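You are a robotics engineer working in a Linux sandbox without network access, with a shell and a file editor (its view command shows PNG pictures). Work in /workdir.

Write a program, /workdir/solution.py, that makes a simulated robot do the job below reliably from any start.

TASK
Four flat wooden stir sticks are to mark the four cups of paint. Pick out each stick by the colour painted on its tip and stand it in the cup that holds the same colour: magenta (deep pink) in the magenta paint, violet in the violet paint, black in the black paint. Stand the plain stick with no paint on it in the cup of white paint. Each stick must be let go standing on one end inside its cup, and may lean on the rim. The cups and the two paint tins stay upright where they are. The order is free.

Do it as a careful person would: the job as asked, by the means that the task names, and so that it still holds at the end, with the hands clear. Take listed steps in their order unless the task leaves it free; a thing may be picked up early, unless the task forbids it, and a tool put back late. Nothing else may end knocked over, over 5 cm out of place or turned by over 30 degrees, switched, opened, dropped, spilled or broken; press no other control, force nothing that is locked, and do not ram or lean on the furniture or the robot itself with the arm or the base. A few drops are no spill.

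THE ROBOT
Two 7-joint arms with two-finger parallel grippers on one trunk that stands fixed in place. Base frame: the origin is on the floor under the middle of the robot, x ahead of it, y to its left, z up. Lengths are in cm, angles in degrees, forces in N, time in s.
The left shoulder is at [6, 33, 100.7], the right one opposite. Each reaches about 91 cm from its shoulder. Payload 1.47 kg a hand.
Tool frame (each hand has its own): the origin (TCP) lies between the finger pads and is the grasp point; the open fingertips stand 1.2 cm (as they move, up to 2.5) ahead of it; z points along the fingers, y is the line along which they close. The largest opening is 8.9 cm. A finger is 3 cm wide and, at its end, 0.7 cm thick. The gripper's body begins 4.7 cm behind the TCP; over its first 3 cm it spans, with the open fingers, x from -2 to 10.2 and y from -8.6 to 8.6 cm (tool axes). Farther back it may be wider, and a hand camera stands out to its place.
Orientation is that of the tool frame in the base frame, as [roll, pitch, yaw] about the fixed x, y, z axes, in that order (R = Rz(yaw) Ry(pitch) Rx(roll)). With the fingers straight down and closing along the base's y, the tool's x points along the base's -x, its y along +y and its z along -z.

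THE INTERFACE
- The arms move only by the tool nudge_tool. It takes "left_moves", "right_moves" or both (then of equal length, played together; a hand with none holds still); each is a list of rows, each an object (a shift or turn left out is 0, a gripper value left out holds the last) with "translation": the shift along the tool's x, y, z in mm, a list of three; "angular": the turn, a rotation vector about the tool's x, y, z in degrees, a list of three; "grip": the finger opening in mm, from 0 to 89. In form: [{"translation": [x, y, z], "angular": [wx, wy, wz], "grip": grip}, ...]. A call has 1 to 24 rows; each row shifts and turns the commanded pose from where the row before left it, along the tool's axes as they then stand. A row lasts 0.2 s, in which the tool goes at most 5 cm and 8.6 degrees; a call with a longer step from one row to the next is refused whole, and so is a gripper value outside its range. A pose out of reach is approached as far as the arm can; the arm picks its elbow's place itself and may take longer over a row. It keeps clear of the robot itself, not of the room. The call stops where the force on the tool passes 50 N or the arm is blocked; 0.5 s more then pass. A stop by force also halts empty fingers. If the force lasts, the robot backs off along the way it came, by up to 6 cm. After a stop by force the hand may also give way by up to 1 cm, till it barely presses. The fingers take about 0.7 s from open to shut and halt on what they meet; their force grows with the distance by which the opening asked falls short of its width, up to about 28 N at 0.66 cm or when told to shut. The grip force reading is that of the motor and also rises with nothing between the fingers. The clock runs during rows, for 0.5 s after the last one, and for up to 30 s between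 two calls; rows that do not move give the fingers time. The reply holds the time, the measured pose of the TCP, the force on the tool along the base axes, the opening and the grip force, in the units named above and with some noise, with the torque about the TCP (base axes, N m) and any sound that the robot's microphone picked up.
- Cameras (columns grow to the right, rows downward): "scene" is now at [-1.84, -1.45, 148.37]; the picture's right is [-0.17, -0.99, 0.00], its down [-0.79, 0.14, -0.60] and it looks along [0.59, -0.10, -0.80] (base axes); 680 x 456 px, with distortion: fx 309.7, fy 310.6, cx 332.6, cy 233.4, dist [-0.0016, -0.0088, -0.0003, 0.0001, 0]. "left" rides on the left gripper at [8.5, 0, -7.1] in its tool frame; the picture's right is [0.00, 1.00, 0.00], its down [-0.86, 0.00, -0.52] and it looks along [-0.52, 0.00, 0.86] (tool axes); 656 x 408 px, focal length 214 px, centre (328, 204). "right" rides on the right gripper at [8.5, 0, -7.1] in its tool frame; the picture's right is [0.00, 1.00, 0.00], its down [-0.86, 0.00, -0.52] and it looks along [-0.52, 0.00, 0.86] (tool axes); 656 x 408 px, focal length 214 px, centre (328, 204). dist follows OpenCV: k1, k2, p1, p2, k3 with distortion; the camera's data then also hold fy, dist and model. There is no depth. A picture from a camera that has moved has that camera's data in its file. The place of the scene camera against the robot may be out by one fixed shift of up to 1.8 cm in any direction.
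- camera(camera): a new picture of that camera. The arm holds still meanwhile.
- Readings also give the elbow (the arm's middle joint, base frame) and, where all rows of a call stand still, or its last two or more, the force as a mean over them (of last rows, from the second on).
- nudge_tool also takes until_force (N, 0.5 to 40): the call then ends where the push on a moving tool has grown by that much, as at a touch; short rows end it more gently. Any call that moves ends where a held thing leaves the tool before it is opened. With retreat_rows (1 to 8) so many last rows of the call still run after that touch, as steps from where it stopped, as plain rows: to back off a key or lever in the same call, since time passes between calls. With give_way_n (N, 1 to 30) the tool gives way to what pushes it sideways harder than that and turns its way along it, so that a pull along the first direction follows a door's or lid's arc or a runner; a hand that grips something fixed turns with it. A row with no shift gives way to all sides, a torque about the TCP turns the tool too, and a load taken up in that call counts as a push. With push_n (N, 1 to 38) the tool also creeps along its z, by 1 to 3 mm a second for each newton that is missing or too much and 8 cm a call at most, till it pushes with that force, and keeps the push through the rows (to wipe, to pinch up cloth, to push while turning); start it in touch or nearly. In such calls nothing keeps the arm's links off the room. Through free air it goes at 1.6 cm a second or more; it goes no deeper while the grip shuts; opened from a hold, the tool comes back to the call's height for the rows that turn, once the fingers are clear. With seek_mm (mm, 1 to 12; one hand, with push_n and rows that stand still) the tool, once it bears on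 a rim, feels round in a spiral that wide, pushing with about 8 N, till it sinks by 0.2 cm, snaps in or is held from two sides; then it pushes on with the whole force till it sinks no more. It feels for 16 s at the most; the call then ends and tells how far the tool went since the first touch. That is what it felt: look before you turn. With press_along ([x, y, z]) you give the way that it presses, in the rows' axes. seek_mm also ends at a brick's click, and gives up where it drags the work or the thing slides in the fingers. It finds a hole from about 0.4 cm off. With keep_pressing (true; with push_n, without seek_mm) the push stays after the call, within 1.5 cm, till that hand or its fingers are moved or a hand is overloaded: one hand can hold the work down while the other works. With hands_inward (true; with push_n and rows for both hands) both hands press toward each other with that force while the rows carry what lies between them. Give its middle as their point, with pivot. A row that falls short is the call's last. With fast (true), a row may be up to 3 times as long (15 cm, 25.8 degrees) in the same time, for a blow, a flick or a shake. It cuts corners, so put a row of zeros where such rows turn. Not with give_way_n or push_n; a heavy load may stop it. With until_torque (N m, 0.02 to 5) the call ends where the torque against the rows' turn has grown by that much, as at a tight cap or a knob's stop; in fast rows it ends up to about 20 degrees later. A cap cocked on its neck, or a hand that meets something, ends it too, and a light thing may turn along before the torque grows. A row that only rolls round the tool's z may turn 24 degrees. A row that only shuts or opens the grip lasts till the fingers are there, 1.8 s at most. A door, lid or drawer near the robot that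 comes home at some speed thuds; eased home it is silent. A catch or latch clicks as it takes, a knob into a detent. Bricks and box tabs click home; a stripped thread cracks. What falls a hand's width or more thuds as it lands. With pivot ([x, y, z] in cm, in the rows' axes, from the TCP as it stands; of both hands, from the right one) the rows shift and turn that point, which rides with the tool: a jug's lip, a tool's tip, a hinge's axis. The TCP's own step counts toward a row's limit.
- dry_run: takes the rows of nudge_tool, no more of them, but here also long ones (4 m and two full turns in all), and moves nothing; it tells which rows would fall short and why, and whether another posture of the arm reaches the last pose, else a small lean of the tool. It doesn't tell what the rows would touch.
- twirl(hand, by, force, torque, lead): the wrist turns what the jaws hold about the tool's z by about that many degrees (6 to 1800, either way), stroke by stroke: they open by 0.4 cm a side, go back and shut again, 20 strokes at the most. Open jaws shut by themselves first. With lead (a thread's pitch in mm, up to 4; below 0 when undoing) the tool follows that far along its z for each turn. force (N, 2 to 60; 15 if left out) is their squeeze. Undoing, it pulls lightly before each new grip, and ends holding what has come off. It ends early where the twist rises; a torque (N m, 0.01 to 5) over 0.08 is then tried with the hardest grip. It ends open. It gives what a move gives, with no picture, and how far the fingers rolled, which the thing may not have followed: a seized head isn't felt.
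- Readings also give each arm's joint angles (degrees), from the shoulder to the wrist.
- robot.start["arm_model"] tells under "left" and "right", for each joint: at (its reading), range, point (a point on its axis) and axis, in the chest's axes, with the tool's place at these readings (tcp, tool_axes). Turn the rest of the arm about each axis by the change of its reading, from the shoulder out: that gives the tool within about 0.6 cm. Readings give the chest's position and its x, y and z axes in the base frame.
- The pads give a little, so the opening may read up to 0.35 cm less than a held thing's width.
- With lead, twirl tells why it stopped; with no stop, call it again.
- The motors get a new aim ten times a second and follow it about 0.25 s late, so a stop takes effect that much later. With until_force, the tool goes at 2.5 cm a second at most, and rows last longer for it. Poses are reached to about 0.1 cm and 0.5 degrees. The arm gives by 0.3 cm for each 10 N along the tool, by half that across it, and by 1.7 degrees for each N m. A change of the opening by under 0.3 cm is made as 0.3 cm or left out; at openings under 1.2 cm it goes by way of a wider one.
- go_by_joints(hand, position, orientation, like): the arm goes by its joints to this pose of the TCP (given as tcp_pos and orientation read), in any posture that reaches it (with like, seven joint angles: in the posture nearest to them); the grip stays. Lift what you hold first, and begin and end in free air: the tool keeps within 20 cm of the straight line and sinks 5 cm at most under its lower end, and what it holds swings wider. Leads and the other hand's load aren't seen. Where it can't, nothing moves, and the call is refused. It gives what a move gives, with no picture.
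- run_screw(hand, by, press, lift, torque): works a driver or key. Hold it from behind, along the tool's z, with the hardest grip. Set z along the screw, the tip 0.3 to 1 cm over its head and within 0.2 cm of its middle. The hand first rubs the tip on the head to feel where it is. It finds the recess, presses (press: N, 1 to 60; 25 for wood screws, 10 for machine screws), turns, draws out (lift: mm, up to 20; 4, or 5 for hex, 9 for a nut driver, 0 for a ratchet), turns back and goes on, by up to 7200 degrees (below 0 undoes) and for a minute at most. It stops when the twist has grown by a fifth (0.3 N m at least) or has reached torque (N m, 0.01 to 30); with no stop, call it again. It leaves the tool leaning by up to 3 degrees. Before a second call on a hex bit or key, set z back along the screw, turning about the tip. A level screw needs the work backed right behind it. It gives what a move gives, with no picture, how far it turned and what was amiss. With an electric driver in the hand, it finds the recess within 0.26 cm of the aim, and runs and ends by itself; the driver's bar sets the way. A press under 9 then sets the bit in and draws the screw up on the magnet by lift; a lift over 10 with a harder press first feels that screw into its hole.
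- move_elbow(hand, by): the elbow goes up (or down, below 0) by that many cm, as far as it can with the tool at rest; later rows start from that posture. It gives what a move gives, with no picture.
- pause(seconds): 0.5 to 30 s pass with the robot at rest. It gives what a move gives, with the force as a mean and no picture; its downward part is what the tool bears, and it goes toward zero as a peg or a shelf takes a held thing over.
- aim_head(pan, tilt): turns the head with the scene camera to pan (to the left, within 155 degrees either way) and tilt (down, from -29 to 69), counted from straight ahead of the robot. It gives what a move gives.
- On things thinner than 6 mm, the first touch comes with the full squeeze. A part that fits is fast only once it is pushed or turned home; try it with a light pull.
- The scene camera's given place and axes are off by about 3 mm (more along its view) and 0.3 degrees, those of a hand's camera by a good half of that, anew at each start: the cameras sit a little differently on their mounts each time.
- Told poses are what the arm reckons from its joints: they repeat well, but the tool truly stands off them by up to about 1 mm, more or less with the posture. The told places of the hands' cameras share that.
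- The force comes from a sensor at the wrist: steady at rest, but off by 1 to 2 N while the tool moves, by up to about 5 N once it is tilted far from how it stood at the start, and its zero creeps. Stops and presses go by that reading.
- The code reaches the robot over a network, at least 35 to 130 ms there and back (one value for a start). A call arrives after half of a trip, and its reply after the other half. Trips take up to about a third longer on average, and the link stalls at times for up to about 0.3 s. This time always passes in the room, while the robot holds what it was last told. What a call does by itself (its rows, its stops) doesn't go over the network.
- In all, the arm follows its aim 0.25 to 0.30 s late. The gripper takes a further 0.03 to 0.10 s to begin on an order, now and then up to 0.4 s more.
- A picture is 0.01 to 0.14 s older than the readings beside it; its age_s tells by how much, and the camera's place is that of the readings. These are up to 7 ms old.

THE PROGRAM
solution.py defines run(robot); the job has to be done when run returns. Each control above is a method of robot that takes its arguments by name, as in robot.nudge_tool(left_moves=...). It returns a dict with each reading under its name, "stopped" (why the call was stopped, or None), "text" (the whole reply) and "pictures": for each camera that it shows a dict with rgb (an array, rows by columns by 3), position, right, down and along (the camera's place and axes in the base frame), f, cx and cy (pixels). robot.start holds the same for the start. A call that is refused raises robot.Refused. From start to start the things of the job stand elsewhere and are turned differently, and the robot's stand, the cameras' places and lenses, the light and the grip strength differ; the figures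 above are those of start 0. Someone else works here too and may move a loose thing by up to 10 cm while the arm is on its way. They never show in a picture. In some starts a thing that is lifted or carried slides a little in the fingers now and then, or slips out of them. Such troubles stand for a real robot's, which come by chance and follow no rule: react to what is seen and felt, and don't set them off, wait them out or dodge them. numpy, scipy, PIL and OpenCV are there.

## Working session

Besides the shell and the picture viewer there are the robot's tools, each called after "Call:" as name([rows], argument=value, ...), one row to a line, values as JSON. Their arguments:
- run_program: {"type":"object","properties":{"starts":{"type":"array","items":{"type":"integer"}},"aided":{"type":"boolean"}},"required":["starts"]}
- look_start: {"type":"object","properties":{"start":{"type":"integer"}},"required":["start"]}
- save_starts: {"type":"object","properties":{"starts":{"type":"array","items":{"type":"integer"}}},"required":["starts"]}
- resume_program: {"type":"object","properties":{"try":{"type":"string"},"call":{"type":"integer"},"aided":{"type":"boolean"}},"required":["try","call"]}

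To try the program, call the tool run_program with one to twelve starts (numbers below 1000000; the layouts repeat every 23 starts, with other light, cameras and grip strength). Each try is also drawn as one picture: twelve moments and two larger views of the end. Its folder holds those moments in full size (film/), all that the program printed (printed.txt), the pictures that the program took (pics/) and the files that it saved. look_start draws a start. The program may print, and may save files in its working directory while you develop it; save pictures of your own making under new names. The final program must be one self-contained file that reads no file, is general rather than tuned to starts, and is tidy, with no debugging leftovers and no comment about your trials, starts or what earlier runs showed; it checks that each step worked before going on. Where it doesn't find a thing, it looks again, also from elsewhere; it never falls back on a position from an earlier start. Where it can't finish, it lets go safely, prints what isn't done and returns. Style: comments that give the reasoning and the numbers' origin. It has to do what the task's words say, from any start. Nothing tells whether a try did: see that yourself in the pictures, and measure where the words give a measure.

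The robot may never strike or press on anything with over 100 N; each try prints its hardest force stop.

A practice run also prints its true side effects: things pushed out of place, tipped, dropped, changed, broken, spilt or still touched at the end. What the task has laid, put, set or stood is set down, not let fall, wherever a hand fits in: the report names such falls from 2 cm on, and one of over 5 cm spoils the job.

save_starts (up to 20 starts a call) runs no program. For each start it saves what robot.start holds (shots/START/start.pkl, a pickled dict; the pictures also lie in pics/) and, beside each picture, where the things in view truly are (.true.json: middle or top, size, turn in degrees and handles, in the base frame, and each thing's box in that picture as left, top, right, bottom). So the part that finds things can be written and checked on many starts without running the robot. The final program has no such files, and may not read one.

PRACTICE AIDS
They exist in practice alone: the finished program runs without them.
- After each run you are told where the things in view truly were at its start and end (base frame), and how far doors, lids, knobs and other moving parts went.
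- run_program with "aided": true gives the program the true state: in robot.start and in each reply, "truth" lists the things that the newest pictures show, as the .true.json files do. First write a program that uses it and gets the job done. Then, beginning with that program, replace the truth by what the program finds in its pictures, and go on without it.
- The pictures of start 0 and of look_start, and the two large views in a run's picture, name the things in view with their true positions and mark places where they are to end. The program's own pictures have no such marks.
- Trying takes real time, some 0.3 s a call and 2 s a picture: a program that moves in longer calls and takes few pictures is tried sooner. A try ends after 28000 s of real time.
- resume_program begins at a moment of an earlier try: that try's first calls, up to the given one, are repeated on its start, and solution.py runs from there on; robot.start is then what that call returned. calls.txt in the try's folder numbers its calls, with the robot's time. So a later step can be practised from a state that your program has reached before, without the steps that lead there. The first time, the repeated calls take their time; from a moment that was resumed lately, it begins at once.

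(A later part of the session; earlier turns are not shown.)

```bash
cd /workdir && sed -n 740,1090p solution.py
```

```text
        self.placed = set()         # paints whose stick was set down and seen to stand
        self.arm = None             # the arm at work
        self.held = None            # the stick in its hand, in tool axes
        self.source = None          # the pose in which it was picked up

    @property
    def vessels(self):
        return [*self.tins, *self.cups.values()]

    def things_but(self, paint):
        return [*self.vessels, *(stick for name, stick in self.sticks.items() if name != paint)]

    def missing(self):
        in_hand = self.held.paint if self.held else None
        return [paint for paint in PAINTS if paint not in self.sticks and paint != in_hand]

    # ------------------------------------------------------------ looking

    def lookout(self, arm, index=0, shift=(0, 0, 0)):
        return Pose(np.array([LOOKOUT_X, LOOKOUTS[arm.hand][index], LOOKOUT_Z]) + shift, 0.0, LOOKOUT_PITCH)

    def survey(self):
        """Look over the table, each time from other places, until nothing is missing."""
        first = self.table is None
        if first:
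            for arm in self.arms:
                arm.settle_at(self.lookout(arm))
        for _ in LOOKOUT_SHIFTS:
            self.views, shift = [], next(self.shifts)
            for arm in self.arms:
                for index in (1, 0):
                    arm.move(self.lookout(arm, index, shift))
                    self.views.append(arm.look())
            if first:
                self.table, self.tins, self.cups, self.sticks = table_height(self.views), [], {}, {}
            self.update_vessels()
            spare = self.update_sticks(first)
            if len(self.tins) == 2 and len(self.cups) == len(PAINTS) and not self.missing():
                if first:
                    self.decoys = spare
                return

    def update_vessels(self):
        tins = find_tins(self.views, self.table)
        if len(tins) >= len(self.tins):
            self.tins = tins
        # The grooves of a bare lid can pass for a cup, but no cup stands where a tin does.
        cups = [cup for cup in find_cups(self.views, self.table)
                if all(tin.offset(cup.foot) > TIN_RADIUS + CUP_FOOT_RADIUS for tin in self.tins)]
        # A cup that has stayed is the same cup, even if a stick now hides much of its paint.
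        stayed = {paint: replace(old, foot=cup.foot) for cup in cups for paint, old in self.cups.items()
                  if old.offset(cup.foot) < 1.5}
        others = [cup for cup in cups if all(old.offset(cup.foot) > 6 for old in stayed.values())]
        # So is the only cup that has gone, if another one stands within the 10 cm it may be moved.
        gone = [old for paint, old in self.cups.items() if paint not in stayed]
        if len(gone) == 1:
            others = [replace(gone[0], foot=cup.foot) for cup in others if gone[0].offset(cup.foot) < 12] + others
        self.cups = {**self.cups, **{cup.paint: cup for cup in reversed(others)}, **stayed}

    def update_sticks(self, first):
        """Confirm the known sticks and search for the rest.  Returns the finds left over."""
        for paint, old in list(self.sticks.items()):
            self.sticks[paint] = fit_stick(self.views, self.vessels, old, (0.4, 0.4, 0.4, 3, 3))
            if self.sticks[paint].score < LIKELY:
                del self.sticks[paint]
        finds = []
        if self.missing():
            finds = find_sticks(self.views, self.table, self.vessels, [*self.sticks.values(), *self.decoys])
        # A tip that is under paint or out of sight can't be read.  Such a stick is named by its
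        # cup, or as the only one astray; its tip is read once it is in the hand.
        for paint in self.missing():
            for index, stick in enumerate(finds):
                if stick.paint == paint or (paint in self.cups and stick.stands_in(self.cups[paint])):
                    self.sticks[paint] = replace(finds.pop(index), paint=paint)
                    break
        astray = self.missing()
        if not first and len(astray) == 1 and finds and finds[0].score > CLEAR:
            self.sticks[astray[0]] = replace(finds.pop(0), paint=astray[0])
        self.placed = {paint for paint in self.placed
                       if paint not in self.sticks or self.sticks[paint].stands_in(self.cups[paint])}
        return finds

    def measure_stick(self, paint, views):
        """Refit a stick before it is touched; the last view has to show it where it was."""
        stick = self.sticks[paint].levelled()
        stick = fit_stick(views, self.vessels, stick, (0.4, 0.4, 0.4, 2, 2 if stick.along[2] else 0))
        # The cameras' errors alone can put the views 0.5 cm apart.
        if fit_stick(views[-1:], self.vessels, stick, (0.2, 0.2, 0, 0, 0)).score < LIKELY:
            raise Trouble(f"the {paint} stick is not where it was")
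        self.sticks[paint] = stick
        return stick

    def measure_held(self, view):
        """Refit the stick in the hand, which may have slid or drooped, and read its tip from close by."""
        arm = self.arm
        stick = self.held.moved(arm.rotation, arm.tcp)
        pinch = (np.array([0, 0, FINGER_TIP]) - self.held.centre) @ self.held.along
        # One view tells depth poorly, so a large slide is believed only if it fits clearly better.
        near = fit_stick([view], [], stick, (0.5, 0.1, 0.15, 1, 3), pinch)
        far = fit_stick([view], [], stick, (1.5, 0.15, 0.5, 2, 12), pinch)
        fit = far if far.score > near.score + 0.05 else near
        if fit.score < LIKELY:
            raise Trouble("the stick in the hand can't be made out")
        paint = named([view], [], fit).paint or stick.paint
        self.held = replace(fit, paint=paint).moved(arm.rotation.T, -arm.tcp @ arm.rotation)
        if paint != stick.paint:
            self.sticks.pop(paint, None)
            self.placed.discard(paint)
            raise Trouble(f"the stick in the hand is the one for the {paint} paint")

    def measure_cup(self, paint, view):
        old = self.cups[paint]
        # The held stick hides a third of the rim, and so small a patch holds little clutter.
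        cups = find_cups([view], self.table, old.foot - 2, old.foot + 2, old.level + np.array([-0.5, 0, 0.5]),
                         cell=0.1, least=0.17)
        if not cups or cups[0].paint not in (paint, "white"):       # glare may whiten it
            raise Trouble(f"the cup of {paint} paint is not where it was")
        self.cups[paint] = replace(old, foot=cups[0].foot)

    def check_cup(self, paint):
        """The cup has to be where the stick was aimed, within the room left for the stick's foot."""
        aimed_at = self.cups[paint]
        self.measure_cup(paint, self.arm.look())
        if aimed_at.offset(self.cups[paint].foot) > 0.8:
            raise Trouble(f"the cup of {paint} paint has moved")

    # ------------------------------------------------------------ planning

    def setting_azimuth(self, arm, held):
        """Which way to lean the stick so that the hand has room and reach, or None."""
        cup, things = self.cups[held.paint], self.things_but(held.paint)
        options = []
        for azimuth in range(-160, 181, 20):
            pose = setting_pose(held, cup, azimuth)
            beyond = pose.shifted(STAND_OFF * heading(azimuth) + (CUP_HEIGHT + DOUBT) * UP)
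            stick = np.vstack([held.moved(one.rotation, one.tcp).outline() for one in (pose, beyond)])
            room = min(clearance(pose, OPENINGS[0], self.table, things, (0, 4, 8)),
                       clearance(beyond, STICK_WIDTH, self.table, things, (0, 4)),
                       *(thing.distance(stick).min() for thing in things if thing is not cup))
            if room > 0.3:
                # Facing ahead, the wrist is far from its stops and the sticks end side by side.
                options.append((abs(azimuth) / 60 - min(room, 2.5), azimuth, pose, beyond))
        for _, azimuth, pose, beyond in sorted(options, key=lambda option: option[0]):
            if arm.reaches(beyond.at_height(self.table + CARRY), beyond, pose):
                return azimuth
        return None

    def choose_grasp(self, paint):
        """The arm and grasp with room round the fingers that can also set the stick in its cup."""
        stick, things = self.sticks[paint].levelled(), self.things_but(paint)
        # Measured heights disagree by up to 0.7 cm: for planning, a flat stick lies right on its support.
        for height in (0, CUP_HEIGHT, TIN_HEIGHT):
            error = stick.centre[2] - STICK_THICKNESS / 2 - self.table - height
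            if not stick.along[2] and abs(error) < 0.9:
                stick = replace(stick, centre=stick.centre - error * UP)
        options = []
        for grasp in GRASPS:
            pose = grasp.pose(stick)
            # The last 0.9 cm are left to the sense of touch, as the fingers may end on the support.
            room = clearance(pose, grasp.opening, self.table, things, (0.9, 2, 4, 7, 11, 16))
            if room > 0.4:
                # After a miss, the neighbouring places on the stick (0.5 dearer each) come first.
                cost = grasp.cost(stick) - min(room, 0.8) + 2 * self.misses.count((paint, grasp.end, grasp.inset))
                for arm in self.arms:
                    stretch = np.linalg.norm([stick.centre, self.cups[paint].foot] - arm.shoulder, axis=1).max()
                    options.append((cost + stretch / 4, arm, grasp, pose))
        for _, arm, grasp, pose in sorted(options, key=lambda option: option[0]):
            if (arm.reaches(pose.at_height(self.table + CARRY), pose)
                    and self.setting_azimuth(arm, grasp.held(stick)) is not None):
                return arm, grasp
        raise Trouble(f"no grasp on the {paint} stick has room and reach")

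    # ------------------------------------------------------------ handling

    def pick(self, paint):
        arm, grasp = self.choose_grasp(paint)
        self.arm = arm
        arm.grip(grasp.opening)
        arm.move(grasp.pose(self.sticks[paint].levelled()).at_height(self.table + CARRY))
        above = arm.look()
        stick = self.measure_stick(paint, [*self.views, above])
        arm.feel_way(grasp.pose(stick).shifted(3 * UP))
        stick = self.measure_stick(paint, [above, arm.look()])

        pose = grasp.pose(stick)
        arm.feel_way(pose.shifted(1.0 * UP))
        if grasp.deep:
            arm.move(pose, 0.2, touch=3.0)          # a touch on the tin's edge is deep enough too
        else:
            arm.move(pose.shifted(-0.8 * UP), 0.05, touch=3.0)
        arm.grip(0)
        if not arm.has_stick():
            arm.grip(grasp.opening)
            self.misses.append((paint, grasp.end, grasp.inset))
            raise Trouble(f"the fingers missed the {paint} stick")
        self.held, self.source = grasp.held(self.sticks.pop(paint)), arm.pose
        self.lift(stick)

    def lift(self, stick):
        """Raise the stick from where it lay.

        The tins stand close to the table's edge.  A stick that hung out over a lid by more than
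        its width is first drawn back along its length, so that it isn't raised over the floor.
        """
        arm, pose = self.arm, self.source.shifted(3 * UP)
        arm.move(pose, 1.0)
        way = heading(bearing(stick.along))
        for tin in self.tins:
            on_lid = tin.distance(stick.centre) < 1 and stick.centre[2] > self.table + TIN_HEIGHT - 1
            off_middle = (tin.foot - stick.centre) @ way
            if on_lid and abs(off_middle) > STICK_WIDTH:
                pose = pose.shifted(off_middle * way + UP)      # the fingertips reach 2 cm under the stick
                arm.move(pose, 1.0)
        arm.move(pose.at_height(self.table + CARRY), 2.5)

    def stand(self, paint):
        arm = self.arm
        azimuth = self.setting_azimuth(arm, self.held) if paint in self.cups else None
        if azimuth is None:
            self.put_back()
            raise Trouble(f"the {arm.hand} hand can't get at the cup of {paint} paint")

        def aim(lift, beyond=0.0):
            return setting_pose(self.held, self.cups[paint], azimuth).shifted(lift * UP + beyond * heading(azimuth))

        def measure():
            view = arm.look()
            if not arm.has_stick():
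                raise Trouble(f"the {paint} stick has slipped out")
            self.measure_held(view)
            self.measure_cup(paint, view)

        # A level stick that slips lands flat, whereas a tipped one bounces off its end.  So it goes
        # across as it was lifted, no nearer to the table's edge, and is tipped only at its cup.
        high = aim(0, STAND_OFF).at_height(self.table + CARRY)
        across = replace(arm.pose, tcp=np.array([max(arm.tcp[0], high.tcp[0]), high.tcp[1], arm.tcp[2]]))
        if arm.reaches(across, high, aim(CUP_HEIGHT + DOUBT, STAND_OFF), aim(0)):
            arm.move(across, 2.5)
        arm.move(high, 2.5)
        measure()
        arm.feel_way(aim(CUP_HEIGHT + DOUBT, STAND_OFF))
        measure()
        arm.feel_way(aim(CUP_HEIGHT + DOUBT))
        self.check_cup(paint)
        arm.feel_way(aim(DOUBT))
        arm.set_down(aim(-DOUBT))
        self.check_cup(paint)

        # Let go, and back off along the stick, which sinks away from the hand onto the rim.
        arm.grip(OPENINGS[0])
        self.held = None
        lean = np.radians(SET_LEAN)
        away = arm.pose.shifted(6 * np.cos(lean) * UP + (2 - 6 * np.sin(lean)) * heading(azimuth))
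        arm.move(away, 1.5)
        arm.move(away.shifted(STAND_OFF * heading(azimuth)).at_height(self.table + CARRY))
        self.placed.add(paint)
        # It takes a second view to tell a standing stick from one that lies across the rim.
        above = arm.look()
        arm.move(arm.pose.shifted(12 * heading(90 * arm.side)))
        stick = stick_in_cup([above, arm.look()], self.vessels, self.cups[paint])
        if stick.score < LIKELY or not stick.stands_in(self.cups[paint]):
            raise Trouble(f"the {paint} stick isn't seen to stand in its cup")
        self.sticks[paint] = replace(stick, paint=paint)

    def put_back(self):
        """Lay the held stick down where it was picked up."""
        if not self.held:
            return
        arm = self.arm
        arm.move(self.source.at_height(self.table + CARRY), 2.5)
        arm.move(self.source, 0.4, touch=3.0)
        arm.grip(OPENINGS[0])
        self.held = None

    def withdraw(self):
        """Take the working hand straight up, out of the things, and then aside."""
        arm = self.arm
        if arm is None:
            return
        try:
            arm.move(arm.pose.at_height(max(self.table + CARRY, arm.tcp[2])), 2.0)
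            arm.move(self.lookout(arm))
        except Trouble as trouble:
            print(f"While withdrawing: {trouble}.")
        arm.settle_at(self.lookout(arm))
        if not arm.has_stick():
            self.held = None
        if not self.held:
            arm.grip(FULLY_OPEN)
            self.arm = None

    def next_paint(self, tries):
        """The stick in the hand, else the one farthest from its cup, so that none passes a marked cup.

        One that gave trouble has a second try at once, before a neighbour can hem it in.  After
        that it waits for the others, which may be what is in its way.
        """
        if self.held:
            return self.held.paint
        ready = [paint for paint in self.sticks
                 if paint in self.cups and paint not in self.placed and tries[paint] < TRIES]
        return min(ready, default=None, key=lambda paint: (
            tries[paint] // 2, -tries[paint], -self.cups[paint].offset(self.sticks[paint].centre)))

    def work(self):
        """Stick after stick.  After any trouble, and at the end, the whole table is looked over."""
        tries, in_doubt = dict.fromkeys(PAINTS, 0), True
        for _ in range((TRIES + 1) * len(PAINTS)):
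            try:
                self.withdraw()
                if in_doubt or not self.next_paint(tries):
                    self.survey()
                paint = self.next_paint(tries)
                if paint is None:
                    return
                tries[paint] += 1
                if tries[paint] > TRIES:
                    self.put_back()
                    raise Trouble(f"the {paint} stick was laid back")
                if not self.held:
                    self.pick(paint)
                self.stand(paint)
                in_doubt = False
            except (Trouble, self.robot.Refused) as trouble:
                print(f"Looking again: {trouble}.")
                in_doubt = True

    def finish(self):
        """Leave nothing in the hand, and the hand clear."""
        for step in (self.put_back, self.withdraw):
            try:
                step()
            except (Trouble, self.robot.Refused) as trouble:
                print(f"While finishing: {trouble}.")


def run(robot):
    job = Job(robot)
    job.work()
    job.finish()
    undone = [paint for paint in PAINTS if paint not in job.placed or paint not in job.sticks]
    if undone:
        print(f"Not done: no stick was seen to stand in the {' or the '.join(undone)} paint.")
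    else:
        print("All four sticks stand in their cups.")
```

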